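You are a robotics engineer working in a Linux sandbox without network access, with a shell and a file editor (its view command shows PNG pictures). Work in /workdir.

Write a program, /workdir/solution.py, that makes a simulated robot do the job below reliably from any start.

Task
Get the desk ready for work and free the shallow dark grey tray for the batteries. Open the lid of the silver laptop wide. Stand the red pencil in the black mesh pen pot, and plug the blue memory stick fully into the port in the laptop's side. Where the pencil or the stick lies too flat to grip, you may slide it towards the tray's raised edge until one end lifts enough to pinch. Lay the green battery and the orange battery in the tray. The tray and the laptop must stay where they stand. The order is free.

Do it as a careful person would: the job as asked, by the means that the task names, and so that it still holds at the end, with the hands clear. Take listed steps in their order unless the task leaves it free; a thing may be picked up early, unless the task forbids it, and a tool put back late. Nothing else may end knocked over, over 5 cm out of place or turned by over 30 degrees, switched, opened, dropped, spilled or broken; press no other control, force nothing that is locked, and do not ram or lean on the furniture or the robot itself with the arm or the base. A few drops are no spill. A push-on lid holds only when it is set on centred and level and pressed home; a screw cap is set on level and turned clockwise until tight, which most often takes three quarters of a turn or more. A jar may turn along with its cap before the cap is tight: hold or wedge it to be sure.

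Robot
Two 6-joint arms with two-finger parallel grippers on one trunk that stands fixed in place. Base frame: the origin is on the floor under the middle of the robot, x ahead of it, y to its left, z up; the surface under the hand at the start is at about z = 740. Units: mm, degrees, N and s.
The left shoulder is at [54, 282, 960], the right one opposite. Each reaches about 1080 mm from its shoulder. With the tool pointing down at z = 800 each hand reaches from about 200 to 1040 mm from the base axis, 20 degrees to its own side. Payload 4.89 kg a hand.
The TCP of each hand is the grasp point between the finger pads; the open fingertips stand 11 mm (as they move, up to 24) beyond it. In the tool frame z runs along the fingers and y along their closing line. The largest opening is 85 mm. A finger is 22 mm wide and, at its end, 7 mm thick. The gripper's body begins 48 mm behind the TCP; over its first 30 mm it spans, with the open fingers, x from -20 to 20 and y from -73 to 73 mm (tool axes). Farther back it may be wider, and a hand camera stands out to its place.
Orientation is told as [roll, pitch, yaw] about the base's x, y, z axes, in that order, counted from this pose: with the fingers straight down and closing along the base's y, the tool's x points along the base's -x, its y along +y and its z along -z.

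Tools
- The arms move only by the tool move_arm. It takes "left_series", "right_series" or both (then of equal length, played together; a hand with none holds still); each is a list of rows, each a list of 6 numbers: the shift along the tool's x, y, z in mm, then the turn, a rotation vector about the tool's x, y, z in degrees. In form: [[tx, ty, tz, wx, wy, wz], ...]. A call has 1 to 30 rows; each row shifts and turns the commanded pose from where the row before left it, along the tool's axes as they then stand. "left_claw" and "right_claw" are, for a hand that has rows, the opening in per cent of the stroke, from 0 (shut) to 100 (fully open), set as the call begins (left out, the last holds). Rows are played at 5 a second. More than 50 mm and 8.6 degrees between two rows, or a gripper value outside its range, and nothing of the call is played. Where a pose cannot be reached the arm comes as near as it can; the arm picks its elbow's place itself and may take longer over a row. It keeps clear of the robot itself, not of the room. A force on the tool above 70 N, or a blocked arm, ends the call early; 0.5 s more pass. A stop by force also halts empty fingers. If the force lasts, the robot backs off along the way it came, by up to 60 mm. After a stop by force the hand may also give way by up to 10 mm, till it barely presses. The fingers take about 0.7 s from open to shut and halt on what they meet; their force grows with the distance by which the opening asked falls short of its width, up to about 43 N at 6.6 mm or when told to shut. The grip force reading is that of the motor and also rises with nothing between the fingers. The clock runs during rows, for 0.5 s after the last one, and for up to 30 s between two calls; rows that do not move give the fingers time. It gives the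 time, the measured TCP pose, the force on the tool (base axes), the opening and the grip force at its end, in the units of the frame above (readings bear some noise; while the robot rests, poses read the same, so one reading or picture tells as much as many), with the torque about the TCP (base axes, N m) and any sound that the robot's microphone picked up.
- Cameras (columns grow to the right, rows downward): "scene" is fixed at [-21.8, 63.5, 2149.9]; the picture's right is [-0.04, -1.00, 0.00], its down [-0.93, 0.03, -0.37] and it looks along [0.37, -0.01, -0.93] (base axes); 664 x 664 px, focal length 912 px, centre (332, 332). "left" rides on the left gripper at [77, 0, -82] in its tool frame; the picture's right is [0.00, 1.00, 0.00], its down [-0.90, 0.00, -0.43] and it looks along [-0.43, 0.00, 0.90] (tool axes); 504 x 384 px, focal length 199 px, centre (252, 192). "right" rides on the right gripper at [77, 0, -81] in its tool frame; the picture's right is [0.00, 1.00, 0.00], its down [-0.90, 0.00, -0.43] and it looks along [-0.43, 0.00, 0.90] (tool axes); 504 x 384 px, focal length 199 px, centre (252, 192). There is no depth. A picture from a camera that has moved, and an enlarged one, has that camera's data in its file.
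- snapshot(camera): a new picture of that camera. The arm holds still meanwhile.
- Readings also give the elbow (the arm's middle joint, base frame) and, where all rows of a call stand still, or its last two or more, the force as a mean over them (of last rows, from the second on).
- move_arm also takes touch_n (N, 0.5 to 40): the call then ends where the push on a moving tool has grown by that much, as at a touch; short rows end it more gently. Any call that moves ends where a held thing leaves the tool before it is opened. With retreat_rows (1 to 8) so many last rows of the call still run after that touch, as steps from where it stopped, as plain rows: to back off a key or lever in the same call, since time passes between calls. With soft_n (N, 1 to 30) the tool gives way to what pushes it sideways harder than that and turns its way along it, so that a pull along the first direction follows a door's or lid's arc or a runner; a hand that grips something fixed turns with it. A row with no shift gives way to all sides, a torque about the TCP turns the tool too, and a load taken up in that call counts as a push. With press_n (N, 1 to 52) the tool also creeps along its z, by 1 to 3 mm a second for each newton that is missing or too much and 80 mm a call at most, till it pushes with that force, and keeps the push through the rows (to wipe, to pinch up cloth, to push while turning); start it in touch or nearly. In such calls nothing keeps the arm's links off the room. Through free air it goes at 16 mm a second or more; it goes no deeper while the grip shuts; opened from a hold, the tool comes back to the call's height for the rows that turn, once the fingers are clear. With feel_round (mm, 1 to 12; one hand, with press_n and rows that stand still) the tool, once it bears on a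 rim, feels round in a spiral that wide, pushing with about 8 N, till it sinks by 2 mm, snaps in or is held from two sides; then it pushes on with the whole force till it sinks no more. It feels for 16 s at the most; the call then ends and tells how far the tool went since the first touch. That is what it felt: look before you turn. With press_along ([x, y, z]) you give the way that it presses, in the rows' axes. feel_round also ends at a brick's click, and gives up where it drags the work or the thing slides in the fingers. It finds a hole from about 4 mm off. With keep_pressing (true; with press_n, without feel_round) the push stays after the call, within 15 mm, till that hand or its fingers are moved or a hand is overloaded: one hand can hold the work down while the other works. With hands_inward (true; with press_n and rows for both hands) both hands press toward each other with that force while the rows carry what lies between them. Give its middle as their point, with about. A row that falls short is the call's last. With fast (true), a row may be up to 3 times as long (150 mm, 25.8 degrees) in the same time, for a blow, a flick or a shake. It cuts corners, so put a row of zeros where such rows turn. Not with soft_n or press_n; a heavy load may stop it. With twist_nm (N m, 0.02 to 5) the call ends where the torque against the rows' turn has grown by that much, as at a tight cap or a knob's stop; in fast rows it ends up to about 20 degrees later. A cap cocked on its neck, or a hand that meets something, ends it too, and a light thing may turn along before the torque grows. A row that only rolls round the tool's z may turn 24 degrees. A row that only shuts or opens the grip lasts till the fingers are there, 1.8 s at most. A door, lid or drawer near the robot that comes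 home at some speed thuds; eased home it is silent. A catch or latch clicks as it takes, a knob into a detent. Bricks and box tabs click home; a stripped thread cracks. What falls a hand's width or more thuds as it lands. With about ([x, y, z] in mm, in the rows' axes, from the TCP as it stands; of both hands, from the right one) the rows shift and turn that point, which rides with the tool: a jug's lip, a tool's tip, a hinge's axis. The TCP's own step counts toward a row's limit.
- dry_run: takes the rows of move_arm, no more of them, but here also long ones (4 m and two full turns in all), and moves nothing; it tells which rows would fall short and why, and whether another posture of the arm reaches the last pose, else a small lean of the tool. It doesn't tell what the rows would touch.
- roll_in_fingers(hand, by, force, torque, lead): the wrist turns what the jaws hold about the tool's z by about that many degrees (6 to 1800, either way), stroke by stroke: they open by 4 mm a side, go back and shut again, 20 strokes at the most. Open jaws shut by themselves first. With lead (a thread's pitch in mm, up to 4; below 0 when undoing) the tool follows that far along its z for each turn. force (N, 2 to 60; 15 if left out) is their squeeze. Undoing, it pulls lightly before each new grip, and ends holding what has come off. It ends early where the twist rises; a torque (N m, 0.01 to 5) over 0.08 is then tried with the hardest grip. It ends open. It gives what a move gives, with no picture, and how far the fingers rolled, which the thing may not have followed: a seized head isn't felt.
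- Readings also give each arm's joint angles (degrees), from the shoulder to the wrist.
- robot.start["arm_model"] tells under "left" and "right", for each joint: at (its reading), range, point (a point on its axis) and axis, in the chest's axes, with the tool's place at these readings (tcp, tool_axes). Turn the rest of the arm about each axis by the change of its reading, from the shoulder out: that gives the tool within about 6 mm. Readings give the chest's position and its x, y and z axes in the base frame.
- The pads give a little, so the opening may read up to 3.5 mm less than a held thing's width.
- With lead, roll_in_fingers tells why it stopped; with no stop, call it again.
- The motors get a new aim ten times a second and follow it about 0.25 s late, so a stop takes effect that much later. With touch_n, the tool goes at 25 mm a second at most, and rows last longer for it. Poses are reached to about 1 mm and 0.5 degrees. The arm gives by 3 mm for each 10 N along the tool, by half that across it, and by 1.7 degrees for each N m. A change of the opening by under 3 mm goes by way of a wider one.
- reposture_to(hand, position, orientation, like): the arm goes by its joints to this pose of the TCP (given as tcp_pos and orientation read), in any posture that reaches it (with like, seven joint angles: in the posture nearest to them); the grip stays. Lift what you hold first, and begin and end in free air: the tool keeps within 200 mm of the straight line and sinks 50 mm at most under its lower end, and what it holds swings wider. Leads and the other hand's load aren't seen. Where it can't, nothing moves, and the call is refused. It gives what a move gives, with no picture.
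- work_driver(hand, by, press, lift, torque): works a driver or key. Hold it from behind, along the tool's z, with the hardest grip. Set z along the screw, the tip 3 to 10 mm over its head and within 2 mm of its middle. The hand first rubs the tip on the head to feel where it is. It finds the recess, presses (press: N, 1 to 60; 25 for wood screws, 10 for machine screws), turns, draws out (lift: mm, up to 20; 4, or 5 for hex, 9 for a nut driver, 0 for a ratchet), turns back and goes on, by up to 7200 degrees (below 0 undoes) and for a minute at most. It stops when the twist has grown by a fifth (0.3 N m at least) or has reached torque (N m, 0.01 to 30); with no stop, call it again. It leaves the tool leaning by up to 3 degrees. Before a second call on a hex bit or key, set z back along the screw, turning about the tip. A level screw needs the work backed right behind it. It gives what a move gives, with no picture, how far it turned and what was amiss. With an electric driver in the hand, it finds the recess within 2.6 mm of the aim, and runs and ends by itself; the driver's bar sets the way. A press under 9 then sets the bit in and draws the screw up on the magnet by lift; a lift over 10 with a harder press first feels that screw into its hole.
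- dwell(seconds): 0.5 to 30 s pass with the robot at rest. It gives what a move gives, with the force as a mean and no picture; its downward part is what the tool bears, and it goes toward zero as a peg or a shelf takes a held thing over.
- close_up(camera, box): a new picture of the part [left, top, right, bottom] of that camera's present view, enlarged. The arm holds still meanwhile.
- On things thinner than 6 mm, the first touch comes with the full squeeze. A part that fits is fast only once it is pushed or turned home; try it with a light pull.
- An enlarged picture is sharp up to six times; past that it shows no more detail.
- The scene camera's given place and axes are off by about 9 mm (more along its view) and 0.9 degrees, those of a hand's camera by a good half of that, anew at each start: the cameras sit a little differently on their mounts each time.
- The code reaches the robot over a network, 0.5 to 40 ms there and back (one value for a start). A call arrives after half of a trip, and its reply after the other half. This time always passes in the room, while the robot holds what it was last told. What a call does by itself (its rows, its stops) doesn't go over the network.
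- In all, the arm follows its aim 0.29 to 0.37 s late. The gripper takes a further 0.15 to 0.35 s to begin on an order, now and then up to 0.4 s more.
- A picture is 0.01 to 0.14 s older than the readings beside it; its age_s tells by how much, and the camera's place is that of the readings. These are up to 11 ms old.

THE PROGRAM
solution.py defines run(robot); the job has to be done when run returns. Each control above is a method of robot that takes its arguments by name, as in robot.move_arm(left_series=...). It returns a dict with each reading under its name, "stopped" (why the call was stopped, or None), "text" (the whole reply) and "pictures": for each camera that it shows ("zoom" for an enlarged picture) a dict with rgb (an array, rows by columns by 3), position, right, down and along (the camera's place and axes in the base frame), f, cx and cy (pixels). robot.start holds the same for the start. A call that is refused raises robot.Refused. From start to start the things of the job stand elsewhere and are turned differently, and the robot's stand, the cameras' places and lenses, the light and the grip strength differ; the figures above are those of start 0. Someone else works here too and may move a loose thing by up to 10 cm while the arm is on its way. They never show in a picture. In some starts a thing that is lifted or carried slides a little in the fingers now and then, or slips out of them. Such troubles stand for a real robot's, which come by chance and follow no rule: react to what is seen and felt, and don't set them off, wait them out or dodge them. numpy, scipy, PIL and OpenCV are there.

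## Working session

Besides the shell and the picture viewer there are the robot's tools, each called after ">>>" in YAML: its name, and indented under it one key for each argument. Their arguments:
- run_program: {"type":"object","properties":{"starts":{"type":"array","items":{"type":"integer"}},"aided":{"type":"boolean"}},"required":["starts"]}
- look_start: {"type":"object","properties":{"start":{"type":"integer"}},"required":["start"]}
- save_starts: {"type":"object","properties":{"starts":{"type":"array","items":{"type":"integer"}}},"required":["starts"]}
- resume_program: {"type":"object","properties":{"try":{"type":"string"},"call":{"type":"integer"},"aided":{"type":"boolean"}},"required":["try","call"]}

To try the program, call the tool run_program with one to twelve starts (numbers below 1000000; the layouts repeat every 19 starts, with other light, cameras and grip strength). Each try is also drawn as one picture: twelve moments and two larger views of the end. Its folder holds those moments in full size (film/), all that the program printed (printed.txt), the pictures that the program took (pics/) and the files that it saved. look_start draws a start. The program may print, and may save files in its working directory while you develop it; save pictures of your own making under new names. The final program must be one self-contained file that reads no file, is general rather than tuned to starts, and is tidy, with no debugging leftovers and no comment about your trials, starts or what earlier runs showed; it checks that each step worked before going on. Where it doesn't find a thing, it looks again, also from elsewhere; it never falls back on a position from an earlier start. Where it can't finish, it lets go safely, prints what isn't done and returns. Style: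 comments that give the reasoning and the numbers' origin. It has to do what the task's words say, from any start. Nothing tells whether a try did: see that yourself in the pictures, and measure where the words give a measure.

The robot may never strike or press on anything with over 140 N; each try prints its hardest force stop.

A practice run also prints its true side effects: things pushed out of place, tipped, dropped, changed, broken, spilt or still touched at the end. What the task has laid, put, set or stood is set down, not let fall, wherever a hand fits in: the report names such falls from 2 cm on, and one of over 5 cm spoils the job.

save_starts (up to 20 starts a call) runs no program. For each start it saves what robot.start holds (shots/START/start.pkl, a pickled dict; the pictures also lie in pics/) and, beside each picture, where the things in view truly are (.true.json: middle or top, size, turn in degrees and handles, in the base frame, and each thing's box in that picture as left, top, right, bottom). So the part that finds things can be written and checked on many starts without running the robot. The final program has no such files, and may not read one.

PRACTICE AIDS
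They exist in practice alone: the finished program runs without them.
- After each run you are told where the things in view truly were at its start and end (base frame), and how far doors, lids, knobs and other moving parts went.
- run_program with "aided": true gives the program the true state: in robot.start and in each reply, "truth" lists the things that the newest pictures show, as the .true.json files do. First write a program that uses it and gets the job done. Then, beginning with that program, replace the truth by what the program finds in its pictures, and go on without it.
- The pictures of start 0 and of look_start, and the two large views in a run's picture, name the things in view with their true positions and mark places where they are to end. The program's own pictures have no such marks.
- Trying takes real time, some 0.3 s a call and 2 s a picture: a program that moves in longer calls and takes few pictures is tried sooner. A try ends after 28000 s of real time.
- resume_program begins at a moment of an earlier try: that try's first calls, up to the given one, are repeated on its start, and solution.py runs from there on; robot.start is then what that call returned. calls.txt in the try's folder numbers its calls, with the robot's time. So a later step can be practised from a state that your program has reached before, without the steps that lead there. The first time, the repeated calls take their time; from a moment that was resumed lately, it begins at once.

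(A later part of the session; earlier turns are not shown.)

```bash
cd /workdir/dev; wc -l p*.py; cat p1_core.py
```

```text
  336 p1_core.py
  129 p3_bars.py
  185 p4_outlines.py
  329 p5_scene.py
  557 p6_work.py
 1536 total
"""Ready the desk: open the laptop, plug in the stick, lay the batteries in the
tray and stand the pencil in the pot.

Everything is found with the two hand cameras, which first calibrate
themselves on the tray. Grips and set-downs are chosen by testing a
model of the hand against what was seen. Each job is a loop of look, act and
look again, so a thing that was moved or has slipped is simply fetched anew.
Units: mm, degrees, N; base frame unless said otherwise.
"""
from collections import namedtuple
from copy import copy

import cv2
import numpy as np
from scipy.ndimage import median_filter
from scipy.optimize import least_squares
from scipy.spatial import KDTree
from scipy.spatial.transform import Rotation

DESK = 740.0                      # from the robot's description
UP = np.array([0.0, 0.0, 1.0])


class Trouble(Exception):
    """A step did not work; its text says what was seen or felt."""


class NoRoom(Trouble):
    """The fingers fit on no side of a thing."""


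# ---------------------------------------------------------------- geometry

Pose = namedtuple("Pose", "p R")  # R's columns are the tool's x, y and z


def unit(v):
    return np.asarray(v, float) / np.linalg.norm(v)


def heading(angle):
    """The level unit vector at this angle from the base's x."""
    a = np.radians(angle)
    return np.array([np.cos(a), np.sin(a), 0.0])


def bearing(v):
    return float(np.degrees(np.arctan2(v[1], v[0])))


def turn(axis, angle):
    return Rotation.from_rotvec(unit(axis) * np.radians(angle)).as_matrix()


def axes(roll=0.0, pitch=0.0, yaw=0.0):
    """Tool axes for an orientation as the robot reads it."""
    euler = Rotation.from_euler("xyz", [roll, pitch, yaw], degrees=True)
    return euler.as_matrix() @ np.diag([-1.0, 1.0, -1.0])


def pointing(z, x):
    """Tool axes with the fingers along z and the camera on the side of x."""
    z = unit(z)
    x = unit(x - z * (x @ z))
    return np.column_stack([x, np.cross(z, x), z])


def shifted(pose, by):
    return Pose(pose.p + by, pose.R)


def at_height(pose, z):
    return Pose(np.array([pose.p[0], pose.p[1], z]), pose.R)


def tip_reach(opening):
    """How far the fingertips stand beyond the TCP.

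    Each finger swings on a 57 mm link, which gives the described 11 mm when
    open and 24 mm when nearly shut.
    """
    return np.sqrt(57.0 ** 2 - (opening / 2 - 6.0) ** 2) - 33.0


# --------------------------------------------------------------------- arms

# Link sizes, read off robot.start["arm_model"].
UPPER_ARM, FOREARM, WRIST_OUT, WRIST_ON, WRIST_TO_TCP = 425.0, 392.0, 134.0, 100.0, 242.0
STROKE = 85.0
CAMERA_AT = np.array([77.0, 0.0, -81.7])   # tool frame, as described

Posture = namedtuple("Posture", "roll margin joints")


class Arm:
    """One arm: absolute poses in, rows of move_arm out; and its camera."""

    def __init__(self, robot, side):
        self.robot, self.side = robot, side
        sign = 1.0 if side == "left" else -1.0
        self.base = np.array([60.0, 420.0 * sign, 960.0])
        self.offset = -WRIST_OUT * sign          # the wrist lies inward of the arm
        self.mount = np.zeros(6)                 # camera error, see mount_error()
        self.holds, self.held = None, None       # a Kind, and its pose in the tool frame
        self.read(robot.start)
        self.aim = self.pose                     # the commanded pose, as far as known

    def read(self, reply):
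        self.text = reply["text"]
        self.stopped = reply["stopped"]
        self.pose = Pose(np.array(reply[self.side + "_tcp_pos"], float),
                         axes(*reply[self.side + "_orientation"]))
        self.opening = reply[self.side + "_grip_width"]
        self.force = np.array(reply[self.side + "_wrist_force"], float)

    def wrist(self, p, z):
        """The wrist's middle, the arm plane's normal and the last but one joint's axis."""
        middle = p - WRIST_TO_TCP * z
        out = middle - self.base
        slant = np.arcsin(np.clip(self.offset / np.hypot(out[0], out[1]), -1, 1))
        normal = heading(bearing(out) - np.degrees(slant) + 90)
        return middle, normal, unit(np.cross(z, normal))

    def posture(self, pose):
        """The last joint's angle, the room left to any limit, and the joints' places.

        The margin counts 1 for ample room and falls below 0 where the arm
        would be folded, stretched, at the last joint's stop (175 degrees) or
        near the straight wrist, where it swings wildly.
        """
        x, _, z = pose.R.T
        middle, normal, axis = self.wrist(pose.p, z)
        roll = np.degrees(np.arctan2(np.cross(axis, -x) @ z, axis @ -x))
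        bend = middle - WRIST_ON * axis
        forearm_end = bend - self.offset * normal
        line = forearm_end - self.base
        span = np.linalg.norm(line)
        along = (UPPER_ARM ** 2 - FOREARM ** 2 + span ** 2) / (2 * span)
        rise = np.sqrt(max(UPPER_ARM ** 2 - along ** 2, 0.0))
        elbow = self.base + (line * along + np.cross(line, normal) * rise) / span
        ahead = line @ np.cross(normal, UP)
        margin = min((168 - abs(roll)) / 25, (ahead - 130) / 80, (795 - span) / 50,
                     (0.9 - abs(z @ normal)) / 0.2, 1.0)
        return Posture(roll, margin, np.array([middle, bend, forearm_end, elbow]))

    def swing(self, start, end):
        """Poses along a straight line on which the last joint turns evenly.

        The shortest turn between two orientations may lead through that
        joint's stop; this way never does.
        """
        rolls = self.posture(start).roll, self.posture(end).roll
        tilt = np.degrees(np.arccos(np.clip(start.R[:, 2] @ end.R[:, 2], -1, 1)))
        count = int(max(np.linalg.norm(end.p - start.p) / 45,
                        np.hypot(rolls[1] - rolls[0], tilt) / 7.5)) + 1
        poses = []
        for t in np.arange(1, count) / count:
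            p = start.p + t * (end.p - start.p)
            z = unit(start.R[:, 2] + t * (end.R[:, 2] - start.R[:, 2]))
            back = turn(z, rolls[0] + t * (rolls[1] - rolls[0])) @ self.wrist(p, z)[2]
            poses.append(Pose(p, pointing(z, -back)))
        return poses + [end]

    def rows(self, poses, step=48.0):
        """Rows that lead through the poses, each with the pose it ends at."""
        (p, R), rows = self.aim, []
        for goal in poses:
            spin = Rotation.from_matrix(R.T @ goal.R).as_rotvec()
            count = int(max(np.linalg.norm(goal.p - p) / step,
                            np.degrees(np.linalg.norm(spin)) / 8.4)) + 1
            shift, spin = (goal.p - p) / count, spin / count
            for _ in range(count):
                row = [float(v) for v in (*(R.T @ shift), *np.degrees(spin))]
                p, R = p + shift, R @ Rotation.from_rotvec(spin).as_matrix()
                rows.append((row, Pose(p, R)))
        return rows

    def move(self, poses, opening=None, step=48.0, rest=1, touch=None, press=None):
        """Go through the poses; False if the robot ended the move early.

        The arm lags by a third of a second, so rows at rest let it arrive
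        before the reading, or the next picture, is taken.
        """
        rows = self.rows(poses, step)
        last = rows[-1][1] if rows else self.aim
        rows += [([0.0] * 6, last)] * (0 if touch else rest)
        options = {name: value for name, value in (("touch_n", touch), ("press_n", press)) if value}
        if opening is not None:
            options[self.side + "_claw"] = float(np.clip(100 * opening / STROKE, 0, 100))
        for first in range(0, len(rows), 30):
            part = rows[first:first + 30]
            self.read(self.robot.move_arm(
                **{self.side + "_series": [row for row, _ in part]}, **options))
            short = "out of reach" in self.text
            self.aim = self.pose if short or self.stopped or press else part[-1][1]
            if short:
                raise Trouble(f"the {self.side} arm could not reach a pose")
            if self.stopped:
                return False
        return True

    def go(self, *poses, **options):
        """A move through free air, which nothing should stop."""
        if not self.move(poses, **options):
            raise Trouble(f"the {self.side} arm was stopped: {self.stopped}")

    def settle(self, pose, within=0.4):
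        """Poses are reached to 1 mm only; take out the rest by the readings."""
        self.go(pose, rest=2)
        for _ in range(3):
            if np.abs(self.pose.p - pose.p).max() <= within:
                break
            self.aim = self.pose
            self.go(pose, rest=2)

    def grip(self, opening):
        """Set the fingers and wait for them: up to 0.75 s to begin, 0.7 s to go."""
        self.move([], opening=opening, rest=5)

    def view(self, picture):
        """The camera's place is tied to the TCP reading, which is what moves are aimed by."""
        return View(picture, self.pose.p + self.pose.R @ CAMERA_AT, self.mount)

    def look(self, point=None, zoom=1.0):
        """A picture, enlarged about a point if one is given."""
        if point is None:
            return self.view(self.robot.snapshot(camera=self.side)["pictures"][self.side])
        seen = (self.pose.R.T @ (point - self.pose.p) - CAMERA_AT) @ CAMERA_AXES
        seen = (seen - self.mount[:3]) @ Rotation.from_rotvec(self.mount[3:], True).as_matrix()
        half = HALF_PICTURE / zoom
        middle = np.clip(HALF_PICTURE + FOCAL * seen[:2] / seen[2], half, 2 * HALF_PICTURE - half)
        return self.view(self.close_up(*(middle - half), *(middle + half)))

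    def close_up(self, *box):
        box = [float(v) for v in np.clip(box, 0, np.tile(2 * HALF_PICTURE, 2))]
        return self.robot.close_up(camera=self.side, box=box)["pictures"]["zoom"]

    def panorama(self):
        """The part of the view that the fingers leave free, at twice the detail."""
        halves = [self.close_up(left, 24, left + 252, 216) for left in (0, 252)]
        return self.view(dict(halves[0], rgb=np.hstack([half["rgb"] for half in halves])))


# ----------------------------------------------------------------- pictures

# The hand cameras, as described: picture axes in the tool frame, lens, size.
CAMERA_AXES = np.array([[0.0, 1.0, 0.0], [-0.9026, 0.0, -0.4305], [-0.4305, 0.0, 0.9026]]).T
FOCAL, HALF_PICTURE = 199.1, np.array([252.0, 192.0])


class View:
    """A picture and where it was taken from."""

    def __init__(self, picture, position, mount):
        self.rgb = np.asarray(picture["rgb"], np.float32)
        self.focal = picture["f"]
        self.centre = np.array([picture["cx"], picture["cy"]]) - 0.5
        self.given = Pose(np.asarray(position, float),
                          np.column_stack([picture[k] for k in ("right", "down", "along")]))
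        self.correct(mount)

    def correct(self, mount):
        """Shift (mm) and turn (degrees) the camera in its own axes."""
        self.p = self.given.p + self.given.R @ mount[:3]
        self.R = self.given.R @ Rotation.from_rotvec(mount[3:], True).as_matrix()
        return self

    def pixels(self, points):
        seen = (points - self.p) @ self.R
        return self.centre + self.focal * seen[..., :2] / np.maximum(seen[..., 2:], 1.0)

    def on_level(self, pixels, z):
        """Where the rays through these pixels meet the level z."""
        rays = ((pixels - self.centre) / self.focal) @ self.R[:, :2].T + self.R[:, 2]
        return self.p + rays * (z - self.p[2]) / rays[..., 2:]

    def shows(self, points, beside_fingers=False):
        """Which points are in the picture and not behind the open fingers or the palm."""
        pixels = self.pixels(points)
        inside = ((pixels > 0) & (pixels < np.array(self.rgb.shape[1::-1]) - 1)).all(-1)
        if beside_fingers:
            return inside
        across, down = np.moveaxis((pixels - self.centre) / self.focal, -1, 0)
        return inside & ((down < 0.12) | ((np.abs(across) < 0.27) & (down < 0.6)))

    def sample(self, image, points):
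        """The image's values at the points (any shape of array)."""
        pixels = self.pixels(points).astype(np.float32)
        grid = pixels.reshape(-1, *pixels.shape[-2:])
        values = cv2.remap(image, grid[..., 0], grid[..., 1], cv2.INTER_LINEAR,
                           borderMode=cv2.BORDER_REPLICATE)
        return values.reshape(pixels.shape[:-1] + image.shape[2:])


def around(centre, reach, step):
    """Ticks along x and along y; reach is one number, or one for each."""
    return [np.arange(middle - half, middle + half + step / 2, step)
            for middle, half in zip(centre, np.broadcast_to(reach, 2))]


def level_grid(centre, half, step, z):
    """A rectangle of points at the level z; columns run along x, rows along y."""
    x, y = np.meshgrid(*around(centre, half, step))
    return np.stack([x, y, np.full_like(x, z)], -1)


def blur(image, sigma):
    return cv2.GaussianBlur(image, (0, 0), sigma)




def warmth(logs):
    """A colour measure in which shade and grain cancel: wood has 0.7, grey things 0 to 0.3."""
    return (logs[..., 0] + logs[..., 1]) / 2 - logs[..., 2]


def warmth(logs):
    """A colour measure in which shade and grain cancel: wood has 0.7, grey things 0 to 0.3."""
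    return (logs[..., 0] + logs[..., 1]) / 2 - logs[..., 2]


def mount_error(sightings):
    """The camera's shift and turn that make all views agree on one mark.

    sightings: pairs of a view and the mark's place as that view shows it. A
    mark is found to 0.5 mm; the described errors serve as priors.
    """
    pixels = [view.pixels(mark) for view, mark in sightings]

    def misfit(errors):
        seen = np.array([copy(view).correct(errors).on_level(pixel, mark[2])
                         for (view, mark), pixel in zip(sightings, pixels)])
        return np.append((seen - seen.mean(0)) / 0.5, errors / [4, 4, 10, 0.5, 0.5, 0.5])

    return least_squares(misfit, np.zeros(6), loss="soft_l1").x
```

```bash
cd /workdir/dev; sed -n 1,420p p6_work.py
```

```text
# ----------------------------------------------------------------- the work

SURE, LIKELY = 0.55, 0.3     # scores: things in plain view reach 0.55 to 0.9, look-alikes 0.35
LID_AIM, LID_WIDE = 113.5, 108.0     # a few degrees more and the lid would reach the monitor
TOUCH = 3.0                  # N; ten times the force reading's noise
SHUT = 3.0                   # mm; empty fingers read less, the thinnest thing 4 or more
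CARRY = 25.0                 # mm a row with a thing in hand: if it slips, it doesn't roll far

# Places to look from, as (x, y from the tray; height; yaw). The first of each
# arm takes in its whole side of the desk; the rest see round what may be in the way.
VANTAGES = {
    "right": [(20, -70, 1220, 0), (70, -260, 1060, 0), (70, 60, 1060, 0),
              (90, -130, 1040, 90), (-20, -130, 1040, -90)],
    "left": [(10, 350, 1220, 0), (20, 540, 1060, 0), (-20, 200, 1060, 0)],
}
# To calibrate, likewise: far and near, and at both ends of a base line, tell
# the camera's shift from its turn. Fingertips at 890 clear all that is on the desk.
CALIBRATION = [(0, -100, 1160, 0), (20, 130, 900, 0), (20, -130, 900, 0), (-100, 10, 900, 90),
               (100, 10, 900, 90), (100, -10, 900, -90), (-100, -10, 900, -90)]


class Work:
    """The five jobs, and the looking, fetching and laying down that they share."""

    def __init__(self, robot):
        self.left, self.right = Arm(robot, "left"), Arm(robot, "right")
        self.scene = Scene()
        self.troubles = (Trouble, robot.Refused)
        self.plugged = False
        self.watched = None        # the pot's place as the left hand last saw it
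        self.jobs = {
            "open the laptop's lid": (self.open_lid, lambda: self.scene.lid >= LID_WIDE),
            "plug in the memory stick": (self.plug_in, lambda: self.plugged),
            "lay the green battery in the tray":
                (lambda: self.lay_in_tray(GREEN), lambda: self.scene.lies_in_tray(GREEN)),
            "lay the orange battery in the tray":
                (lambda: self.lay_in_tray(ORANGE), lambda: self.scene.lies_in_tray(ORANGE)),
            "stand the pencil in the pot": (self.stand_pencil, lambda: self.scene.pencil_stands),
        }

    def undone(self):
        return [name for name, (_, done) in self.jobs.items() if not done()]

    # ------------------------------------------------------------- moving

    def travel(self, arm, goal, opening=None, without=()):
        balls = hand_balls(arm.opening if opening is None else max(opening, arm.opening))
        if arm.holds:
            balls = np.vstack([balls, bar_balls(arm.holds, arm.held)])
        if self.scene.foot is None:      # nothing is known yet, and all poses are high up
            poses = arm.swing(arm.aim, goal)
        else:
            poses = route(self.scene, arm, goal, balls, without)
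        arm.go(*poses, opening=opening, step=CARRY if arm.holds else 48.0, rest=2)

    def park(self, arm):
        """High up before its own shoulder, an arm is out of the other's way and can watch it."""
        rest = Pose(np.array([400.0, 1.1 * arm.base[1], 1230.0]),
                    axes(roll=np.copysign(40, -arm.base[1])))
        if np.linalg.norm(arm.aim.p - rest.p) > 5:
            self.travel(arm, rest, opening=STROKE)

    def take_turn(self, arm):
        self.park(self.left if arm is self.right else self.right)

    def look_from(self, arm, place):
        x, y, z, yaw = place
        self.travel(arm, at_height(Pose(self.scene.tray.p + [x, y, 0], axes(yaw=yaw)), z), STROKE)

    def feel(self, arm, pose, way, before, beyond):
        """Creep along the way through the pose; how far past it something was touched."""
        arm.go(shifted(pose, -before * way))
        if arm.move([shifted(pose, beyond * way)], step=1.2, touch=TOUCH):
            return None
        self.check_hold(arm)
        return float((arm.pose.p - pose.p) @ way)

    # ------------------------------------------------------------ looking

    def get_bearings(self):
        """Find the tray, calibrate both cameras on it, then find what stays put."""
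        scene = self.scene
        self.park(self.left)
        for y in (-190.0, -400.0, 50.0):
            self.travel(self.right, Pose(np.array([450.0, y, 1200.0]), axes()))
            scene.tray, score = fit_tray(self.right.panorama(), (450, y), (250, 350))
            if score >= SURE:
                break
        else:
            raise Trouble("the tray was not found")
        for arm in (self.left, self.right):
            self.calibrate(arm)
            if arm is self.left:
                self.find_laptop()
        for place in VANTAGES["right"]:
            self.look_from(self.right, place)
            view = self.right.panorama()
            self.note_tray(view)
            foot, score = fit_foot(view, scene.tray.p + [250, 0, 0], 140)
            if score >= LIKELY:
                scene.foot = foot
                return
        raise Trouble("the monitor's foot was not found")

    def calibrate(self, arm):
        """The outline fits well only once the scale is right, so it is done in rounds."""
        self.take_turn(arm)
        centre, views = self.scene.tray.p, []
        for place in CALIBRATION:
            self.look_from(arm, place)
            views.append(arm.look(centre, zoom=2.0))
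        for least in (0.3, 0.5, 0.7):
            fits = [(view, *fit_tray(view.correct(arm.mount), centre, 12)) for view in views]
            sightings = [(view, tray.p + UP * TRAY[2]) for view, tray, score in fits
                         if score >= least]
            if len(sightings) < 5:
                raise Trouble(f"the {arm.side} camera could not make out the tray")
            arm.mount = mount_error(sightings)

    def find_laptop(self):
        """The laptop with its lid low, anywhere before the left arm."""
        for place in VANTAGES["left"]:
            self.look_from(self.left, place)
            guesses = lattice(*around(self.left.pose.p, 144, 24), np.arange(-30, 31, 7.5),
                              [16, 26, 36])
            laptop, lid, score = fit_laptop(self.left.panorama(), guesses, lid_faces_up=True)
            if score >= 0.45:
                self.scene.laptop, self.scene.lid = laptop, lid
                return
        raise Trouble("the laptop was not found")

    def note_laptop(self):
        """The laptop's place, and the lid's angle whatever it has become."""
        scene, arm = self.scene, self.left
        self.take_turn(arm)
        # From above the keyboard, the lid's edge moves most with its angle.
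        self.travel(arm, compose(scene.laptop, Pose(np.array([100.0, 0, 510]), axes())), STROKE)
        view = arm.look()
        known = [*around(scene.laptop.p, 8, 8), [bearing(scene.laptop.R[:, 0])]]
        fits = [fit_laptop(view, lattice(*known, angles), faces_up) for angles, faces_up in
                ((np.arange(14, 45, 3), True), (np.arange(45, 125, 3), False))]
        laptop, lid, score = max(fits, key=lambda fit: fit[2])
        if score < LIKELY:
            raise Trouble("the laptop could not be made out")
        scene.laptop, scene.lid = laptop, lid

    def note_tray(self, view):
        tray, score = fit_tray(view, self.scene.tray.p, 24)
        if score >= 0.7:
            self.scene.tray = tray

    def note_pot(self, view, centre, reach):
        pot, score = fit_pot(view, centre, reach)
        if score >= SURE:
            self.scene.pot = pot
        return score >= SURE

    def locate(self, view, kind, centre, reach, like=None):
        """A bar's pose and score; where it lies on something, it is that much nearer."""
        level = DESK + kind.height / 2
        frame = Pose(np.array([*centre[:2], level]), np.eye(3) if like is None else like.R)
        bar, score = fit_bar(view, kind, frame, reach, any_way=like is None)
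        level += self.scene.ground(bar.p) - DESK
        return Pose(view.on_level(view.pixels(bar.p), level), bar.R), score

    def survey(self, *wanted):
        """Note where everything is; look from elsewhere till the wanted things are seen."""
        scene, scores = self.scene, {}
        away = [STICK] * self.plugged + [PENCIL] * scene.pencil_stands
        loose = [kind for kind in BARS if kind not in away]
        for kind in wanted:
            scene.bars.pop(kind, None)
        pot_seen = False
        for arm in (self.right, self.left):
            for place in VANTAGES[arm.side]:
                self.take_turn(arm)
                self.look_from(arm, place)
                view = self.hide_lid(arm.panorama())
                centre = np.array([scene.tray.p[0] + 50, arm.pose.p[1]])
                pot_seen = pot_seen or self.note_pot(view, centre, (240, 360))
                for kind in loose:
                    if scores.get(kind, 0) < SURE:
                        bar, score = self.locate(view, kind, centre, (200, 330))
                        if score > scores.get(kind, LIKELY if kind in wanted else 0.45):
                            scene.bars[kind], scores[kind] = bar, score
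                if pot_seen and all(scores.get(kind, 0) >= SURE for kind in wanted):
                    return
        for kind in wanted:
            if kind not in scene.bars:
                raise Trouble(f"the {kind.name} was not found")

    def hide_lid(self, view):
        """What the laptop's screen shows must not be taken for a thing."""
        laptop = self.scene.laptop
        known = np.array([[*laptop.p[:2], bearing(laptop.R[:, 0]), self.scene.lid]])
        corners = on_lid(rectangle(LAPTOP), known, 0.0)[0]
        if ((corners - view.p) @ view.R[:, 2] > 30).all():
            cv2.fillConvexPoly(view.rgb, view.pixels(corners).astype(np.int32), (90, 90, 90))
        return view

    def look_closely(self, arm, kind):
        """Measure a bar and its neighbours from just above it."""
        scene = self.scene
        below = arm.pose.p + (HOVER + 20) * arm.pose.R[:, 2]
        view = self.hide_lid(arm.look(below, zoom=2.2))
        self.note_tray(view)
        for other, known in list(scene.bars.items()):
            # Only a survey shows both of the pencil's ends.
            bar, score = self.locate(view, other, below, 110, known if other is PENCIL else None)
            if other is kind and score < 0.4:
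                raise Trouble(f"the {kind.name} is no longer where it was seen")
            if other is kind or score >= SURE:
                scene.bars[other] = bar
        known = scene.bars[kind]
        bar, score = self.locate(view, kind, known.p, 10, known)
        if score >= 0.4:
            scene.bars[kind] = bar
        if kind is STICK and compose(inverse(scene.laptop), bar).p[1] > LAPTOP[1] / 2:
            points = clutter(view, scene.laptop, scene.bars[kind])
            scene.clutter = KDTree(points) if len(points) else None

    def note_held(self, arm, view=None):
        """Follow a slide along the pads by the picture; gives the bar's pose as seen."""
        expected = compose(arm.pose, arm.held)
        view = view or arm.look(expected.p, zoom=1.0 if arm.holds is PENCIL else 3.0)
        seen, score = fit_bar(view, arm.holds, expected, 30)
        if score < LIKELY:
            return None
        slide = unit(np.cross(arm.pose.R[:, 1], expected.R[:, 2]))
        slide *= slide @ (seen.p - expected.p)
        arm.held = shifted(arm.held, arm.pose.R.T @ slide)
        return seen

    # ------------------------------------------------ fetching and laying

    def check_hold(self, arm):
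        if arm.holds and arm.opening < SHUT:
            kind, arm.holds = arm.holds, None
            raise Trouble(f"the {kind.name} slipped out of the fingers")

    def pick(self, arm, kind):
        """Take a bar that a survey has found, and lift it by 25 mm."""
        scene = self.scene
        self.take_turn(arm)
        grip = choose_grip(scene, arm, kind)
        for _ in range(3):
            self.travel(arm, backed(grip.pose, HOVER), grip.opening)
            self.look_closely(arm, kind)
            grip, before = choose_grip(scene, arm, kind), grip
            if (np.linalg.norm(grip.pose.p - before.pose.p) < 15
                    and np.trace(before.pose.R.T @ grip.pose.R) > 2.9):
                break
        else:
            self.travel(arm, backed(grip.pose, HOVER), grip.opening)
        arm.go(backed(grip.pose, HOVER), backed(grip.pose, 30), opening=grip.opening, rest=2)

        # A last look, since it may have been moved while the hand came down.
        bar, way = scene.bars[kind], grip.pose.R[:, 2]
        tips = grip.pose.p + 20 * way
        view = arm.look(tips, zoom=1.5 if kind is PENCIL else 3.0)
        seen, score = self.locate(view, kind, bar.p, 20, bar)
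        off = (tips - seen.p) @ seen.R
        if score < 0.25 or abs(off[1]) > 4 or np.linalg.norm(seen.p - bar.p) > 15:
            raise Trouble(f"the {kind.name} is no longer where it was seen")

        # Open fingers are shorter than shut ones, so they touch the ground farther on.
        # On the laptop they keep off it, since a touch might press a key.
        spare = 1.0 / -way[2] + tip_reach(grip.width) - tip_reach(grip.opening)
        if scene.on_laptop(bar.p):
            depth = -1.0
        else:
            depth = self.feel(arm, backed(grip.pose, -spare), way, before=9, beyond=5)
        if depth is not None and depth < -4.5:
            raise Trouble(f"a finger came down on something beside the {kind.name}")
        pose = backed(grip.pose, -(depth or 0.0))
        arm.settle(pose)
        arm.grip(0)
        if not grip.width - 4.5 < arm.opening < grip.width + 2.5:
            width = arm.opening
            arm.grip(grip.opening)
            raise Trouble(f"the fingers shut to {width:.0f} mm on the {kind.name}")
        held = compose(inverse(grip.pose), scene.bars.pop(kind))
        held.p[1] = 0.0                  # the fingers have centred it
        arm.holds, arm.held = kind, shifted(held, -arm.pose.R.T @ way * ((arm.pose.p - pose.p) @ way))
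        arm.go(backed(pose, 25), step=10)
        self.check_hold(arm)

    def lay(self, arm, beds, room):
        """Lower the held bar onto the best of the beds till it touches, and let go."""
        scene, kind = self.scene, arm.holds
        opening = arm.opening + 10
        pose = choose_bed(scene, arm, kind, arm.held, opening, beds, room)
        self.travel(arm, backed(pose, 25))
        bed = compose(pose, arm.held)
        self.note_held(arm)              # it may have slid on the way
        pose = compose(bed, inverse(arm.held))
        arm.go(backed(pose, 25))
        if self.feel(arm, pose, pose.R[:, 2], before=14, beyond=9) is None:
            raise Trouble(f"the {kind.name} touched nothing where it should lie")
        arm.holds = None
        scene.bars[kind] = bed
        arm.grip(opening)
        arm.go(backed(arm.aim, 50))

    def recover(self, arm):
        """After trouble: draw back, and lay what is held on the desk."""
        if arm.opening < SHUT:
            arm.holds = None
        if arm.aim.p[2] < DESK + 60:
            arm.go(shifted(arm.aim, UP * 40))
        if arm.holds:
            near = arm.pose.p if arm.holds is not STICK else self.scene.tray.p + [0, 120, 0]
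            self.lay(arm, desk_beds(self.scene, arm.holds, np.array([*near[:2], DESK])), 45.0)

    def let_go(self, arm):
        """The last resort: straight down till the thing bears on something, and open."""
        if arm.holds:
            arm.move([at_height(arm.aim, DESK)], step=5, touch=TOUCH)
            arm.holds = None
            arm.grip(arm.opening + 15)
            arm.go(shifted(arm.aim, UP * 60))

    # ----------------------------------------------------------- the jobs

    def open_lid(self):
        """Shut fingers reach under the lid's edge and push it along its arc.

        They point 35 degrees down and 40 to the left, with the camera below,
        so that the hand stays clear of the lid from the first to the last.
        """
        scene, arm = self.scene, self.right
        self.take_turn(arm)
        R = pointing(turn(UP, 40) @ turn([0, 1, 0], 35) @ heading(0), -UP)

        def under(radius, angle):
            tips = HINGE + turn([0, 1, 0], angle) @ [-radius, -50.0, 0.0]
            return compose(scene.laptop, Pose(tips - tip_reach(0) * R[:, 2], R))

        entry = max(scene.lid - 7.5, 8.0)        # 30 mm below the lid
        self.travel(arm, under(280, entry), opening=0)
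        if arm.move([under(225, entry)], touch=5.0):
            # The hinge takes 5 to 7 N; more than 12 means that the lid has met something.
            arm.move([under(225, angle) for angle in np.linspace(entry, LID_AIM, 20)], touch=12.0)
        arm.go(shifted(arm.aim, -70 * scene.laptop.R[:, 0]))
        scene.lid = max(scene.lid, LID_AIM)      # assumed, to steer clear of it, till seen
        self.note_laptop()
        if scene.lid < LID_WIDE:
            raise Trouble(f"the lid stands at {scene.lid:.0f} degrees")

    def lay_in_tray(self, kind):
        self.survey(kind)
        if not self.scene.lies_in_tray(kind):
            self.pick(self.right, kind)
            self.lay(self.right, tray_beds(self.scene, kind), 7.0)
            self.survey(kind)

    def plug_in(self):
        """Carry the stick to the port; lay it down there and grip anew if it sits badly."""
        scene, arm = self.scene, self.left
        self.survey(STICK)
        port = compose(scene.laptop, Pose(PORT, turn(UP, -90)))     # its x points into the port
        # Bare desk before the port; behind it lie the laptop's lead and other things.
        beds = [(compose(port, Pose(np.array([-out, -ahead, STICK.height / 2 - PORT[2]]),
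                                    np.eye(3))), out / 20) for out in (50, 60) for ahead in (60,)]
        for _ in range(4):
            try:
                self.pick(arm, STICK)
            except NoRoom:
                self.slide_free(arm)
                continue
            upright = arm.held.R[0, 0] < -0.99           # level, with the camera behind
            if upright and self.push_home(arm, port):
                return
            self.lay(arm, beds, 7.0)
        raise Trouble("the stick did not snap into the port")

    def slide_free(self, arm):
        """Lay the shut fingertips on the stick and draw it out; they hold better than the desk."""
        scene = self.scene
        stick = scene.bars[STICK]
        if scene.on_laptop(stick.p):
            raise Trouble("the stick lies hemmed in on the laptop, which must not be pressed")
        tips = shifted(stick, UP * (STICK.height / 2 + tip_reach(0)))
        pose = max((Pose(tips.p, pointing(-UP, stick.R @ heading(spin))) for spin in (180, 0)),
                   key=lambda one: rating(scene, arm, [one], hand_balls(0), 3.0, [STICK]))
        self.travel(arm, backed(pose, HOVER), opening=0)
        self.look_closely(arm, STICK)
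        shift = choose_slide(scene)
        pose = shifted(pose, scene.bars[STICK].p - stick.p)
        arm.go(backed(pose, 30))
        if self.feel(arm, pose, -UP, before=9, beyond=4) is None:
            raise Trouble("the fingertips missed the stick")
        arm.go(shifted(arm.aim, shift), step=3, press=5.0)
        arm.go(backed(arm.aim, 30))
        scene.bars[STICK] = shifted(scene.bars[STICK], shift)

    def push_home(self, arm, port):
        """Line the held stick up by the picture and push till the port snaps shut on it."""
        way, across = port.R[:, 0], port.R[:, 1]

        def seated():
            return compose(shifted(port, -way * STICK.length / 2), inverse(arm.held))

        def withdrawn():
            """With the port in view. 7 mm up, the fingers pass over what lies behind."""
            return shifted(seated(), 7 * UP - 20 * way)

        self.travel(arm, withdrawn())
        for higher in (0.0, 1.2, -1.2):
            for _ in range(2):
                arm.settle(withdrawn())
                view = arm.look(port.p - 34 * way + 5 * UP, zoom=4.0)
                before = arm.held
                stick = self.note_held(arm, view)
                slot, contrast = fit_port(view, compose(port, Pose(np.zeros(3), turn(UP, 90))))
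                if stick is None or contrast < 0.15:
                    return False
                # Stick and slot are in one picture, so the camera's error cancels.
```

```bash
cd /workdir/dev; sed -n 420,560p p6_work.py; cat hook.py; cat build.sh
```

```text
                # Stick and slot are in one picture, so the camera's error cancels.
                bias = (stick.p - compose(arm.pose, arm.held).p) @ across
                port, change = Pose(slot - bias * across, port.R), slot - bias * across - port.p
                print("   port", np.round(change @ port.R, 1), "bias", round(bias, 1), "slid",
                      np.round(arm.held.p - before.p, 1), "c", round(contrast, 2))
                if abs(change @ across) < 2:
                    break
            goal = shifted(seated(), higher * UP)
            arm.go(shifted(goal, 7 * UP - 10 * way), step=5)
            arm.settle(shifted(goal, -10 * way))
            arm.move([shifted(goal, 8 * way)], step=0.8, touch=7.0)
            snapped = "snap" in arm.text
            self.check_hold(arm)
            print("   push", higher, np.round((arm.pose.p - goal.p) @ port.R, 1), snapped)
            if snapped:
                break
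            arm.go(shifted(arm.aim, -10 * way), step=3)
            arm.go(shifted(arm.aim, 7 * UP))
        else:
            return False
        arm.holds = None
        arm.grip(arm.opening + 9)
        arm.go(backed(arm.aim, 45), step=15, rest=2)
        home = shifted(port, -way * STICK.length / 2)
        seen, score = fit_bar(arm.look(home.p, zoom=4.0), STICK, home, 15)
        gap = (home.p - seen.p) @ way
        print("   gap", round(gap, 1), round(score, 2))
        if score < LIKELY or gap > 3.5:
            raise Trouble("the stick did not stay in the port")
        self.plugged = True
        return True

    def stand_pencil(self):
        scene, arm = self.scene, self.right
        self.survey(PENCIL)
        if scene.pot is None:
            raise Trouble("the pot was not found")
        self.take_turn(arm)
        self.watched = None
        self.pot_moved()
        self.pick(arm, PENCIL)
        try:
            self.lower_pencil(arm)
        except Trouble as trouble:
            if arm.opening >= SHUT:
                raise
            print(f"Seeing where the pencil went: {trouble}.")     # it may be in the pot
        arm.holds = None
        arm.grip(RELEASE)
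        arm.go(backed(arm.aim, RETREAT))
        arm.go(shifted(arm.aim, 60 * UP))
        scene.pencil_stands = True               # assumed, to steer clear of it, till seen
        self.note_pencil()

    def lower_pencil(self, arm):
        """Slide the pencil into the pot along its own length till it bears on the floor."""
        self.note_held(arm)
        for _ in range(4):
            pose, out = choose_stand(self.scene, arm, arm.held)
            entry = shifted(pose, ENTRY * out)
            self.travel(arm, entry)
            if self.pot_moved():
                continue
            free = arm.move([shifted(pose, 25 * out)], step=5, touch=TOUCH)
            self.check_hold(arm)
            depth = self.feel(arm, pose, -out, before=25, beyond=16) if free else None
            print("   depth", depth)
            if not self.pot_moved() and depth is not None:
                return
            arm.go(entry, step=CARRY)
        raise Trouble("the pencil did not reach the pot's floor")

    def pot_moved(self):
        """The parked left hand watches the pot, which the right one cannot see past itself.

        From so far off, only a change of 15 mm or more is sure; the pot's width allows for less.
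        """
        scene, before = self.scene, self.watched
        view = self.left.look(scene.pot.p + UP * POT_HEIGHT / 2, zoom=3.0)
        pot, score = fit_pot(view, scene.pot.p, 110)
        if score < 0.42:
            return False
        if before is None:
            self.watched = pot.p
        elif np.linalg.norm(pot.p - before) >= 15:
            self.watched, scene.pot = pot.p, shifted(scene.pot, pot.p - before)
            return True
        return False

    def note_pencil(self):
        """Whether the pencil stands in the pot, as seen from at least two sides."""
        scene, arm, views = self.scene, self.right, []
        for place in VANTAGES["right"]:
            self.look_from(arm, place)
            views.append(arm.look(scene.pot.p + POT_HEIGHT * UP, zoom=2.0))
            self.note_pot(views[-1], scene.pot.p, 110)
            if len(views) > 1 and pencil_in_pot(views, scene.pot) > 0.6:
                return
        scene.pencil_stands = False
        raise Trouble("the pencil is not in the pot")

    def review(self):
        """A last look at what might have been disturbed since it was put in place."""
        self.survey(*(kind for kind in (GREEN, ORANGE) if self.scene.lies_in_tray(kind)))
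        if self.scene.pencil_stands:
            self.note_pencil()

    def attempt(self, name, step):
        """Whether the step went through; after trouble, the hands are made free again."""
        try:
            step()
            return True
        except self.troubles as trouble:
            print(f"Trying to {name}: {trouble}.")
        for arm in (self.left, self.right):
            for remedy in (self.recover, self.recover, self.let_go):
                try:
                    remedy(arm)
                    break
                except self.troubles as trouble:
                    print(f"Trying to free the {arm.side} hand: {trouble}.")
        return False


def run(robot):
    work = Work(robot)
    if any(work.attempt("get my bearings", work.get_bearings) for _ in range(2)):
        # A job that has failed twice waits for the others, which may be in its way.
        failures = dict.fromkeys(work.jobs, 0)
        while todo := [name for name in work.undone() if failures[name] < 6]:
            name = min(todo, key=lambda name: failures[name] // 2)
            work.attempt(name, work.jobs[name][0])
            failures[name] += 1
            if not work.undone():
                work.attempt("review the work", work.review)
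    for arm in (work.left, work.right):
        work.attempt("draw back", lambda: work.park(arm))
    print("Not done: " + "; ".join(work.undone()) + "." if work.undone() else "All done.")


# ---- development hooks (not part of the final program)
import pickle as _pk, traceback as _tb, time as _time
_LOG=[];_VIEWS={}
def _wrap(name):
    f=globals()[name]
    def g(view,*a,**k):
        r=f(view,*a,**k)
        vs=[v[0] if isinstance(v,tuple) else v for v in view] if isinstance(view,list) else [view]
        for v in vs:
            if not hasattr(v,'_id'):
                v._id=len(_VIEWS);_VIEWS[v._id]=dict(png=cv2.imencode('.png',v.rgb.astype('u1'))[1].tobytes(),f=v.focal,c=v.centre,given=tuple(v.given),p=v.p,R=v.R)
        plain=lambda x:tuple(plain(y) for y in x) if isinstance(x,tuple) else x
        who=[fr.name for fr in _tb.extract_stack()[:-1] if fr.filename==_tb.extract_stack()[-1].filename][-3:]
        _LOG.append(dict(cam=(vs[0].p,vs[0].R),f=name,views=[v._id for v in vs],args=plain(tuple(a)),kw=k,res=plain(r),who=who,t=_T[0]))
        return r
    globals()[name]=g
for _n in ('fit_bar','fit_tray','fit_pot','fit_foot','fit_laptop','fit_port','pencil_in_pot','mount_error','clutter'):_wrap(_n)
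_T=[0.];_MOVES=[]
_read=Arm.read
def _rd(self,reply):
    _read(self,reply);_T[0]=reply['time']
    extra=[l for l in reply['text'].split('\n') if l.startswith('heard')]
    who=[fr.name for fr in _tb.extract_stack()[:-2] if fr.filename==_tb.extract_stack()[-1].filename][-4:]
    _MOVES.append(dict(t=reply['time'],side=self.side,p=self.pose.p,R=self.pose.R,w=self.opening,F=self.force,stop=self.stopped,heard=extra,who=who))
    if extra or (self.stopped and 'as much as was asked' not in self.stopped):print('  ',reply['time'],self.side,who[-2:],'' if 'as much as was asked' in (self.stopped or '') else self.stopped,extra)
    if 'out of reach' in reply['text']:print('   SHORT',who[-3:],[l for l in reply['text'].split('\n') if 'reach' in l])
Arm.read=_rd
_run=run
def run(robot):
    try:_run(robot)
    finally:
        print('time',_T[0]);_pk.dump(dict(log=_LOG,views=_VIEWS,moves=_MOVES),open('log.pkl','wb'))
#!/bin/bash
cd /workdir
cat dev/p[0-9]_*.py > dev/lib.py
if [ -n "$1" ]; then cat dev/lib.py "$1" > solution.py; else cp dev/lib.py solution.py; fi
```

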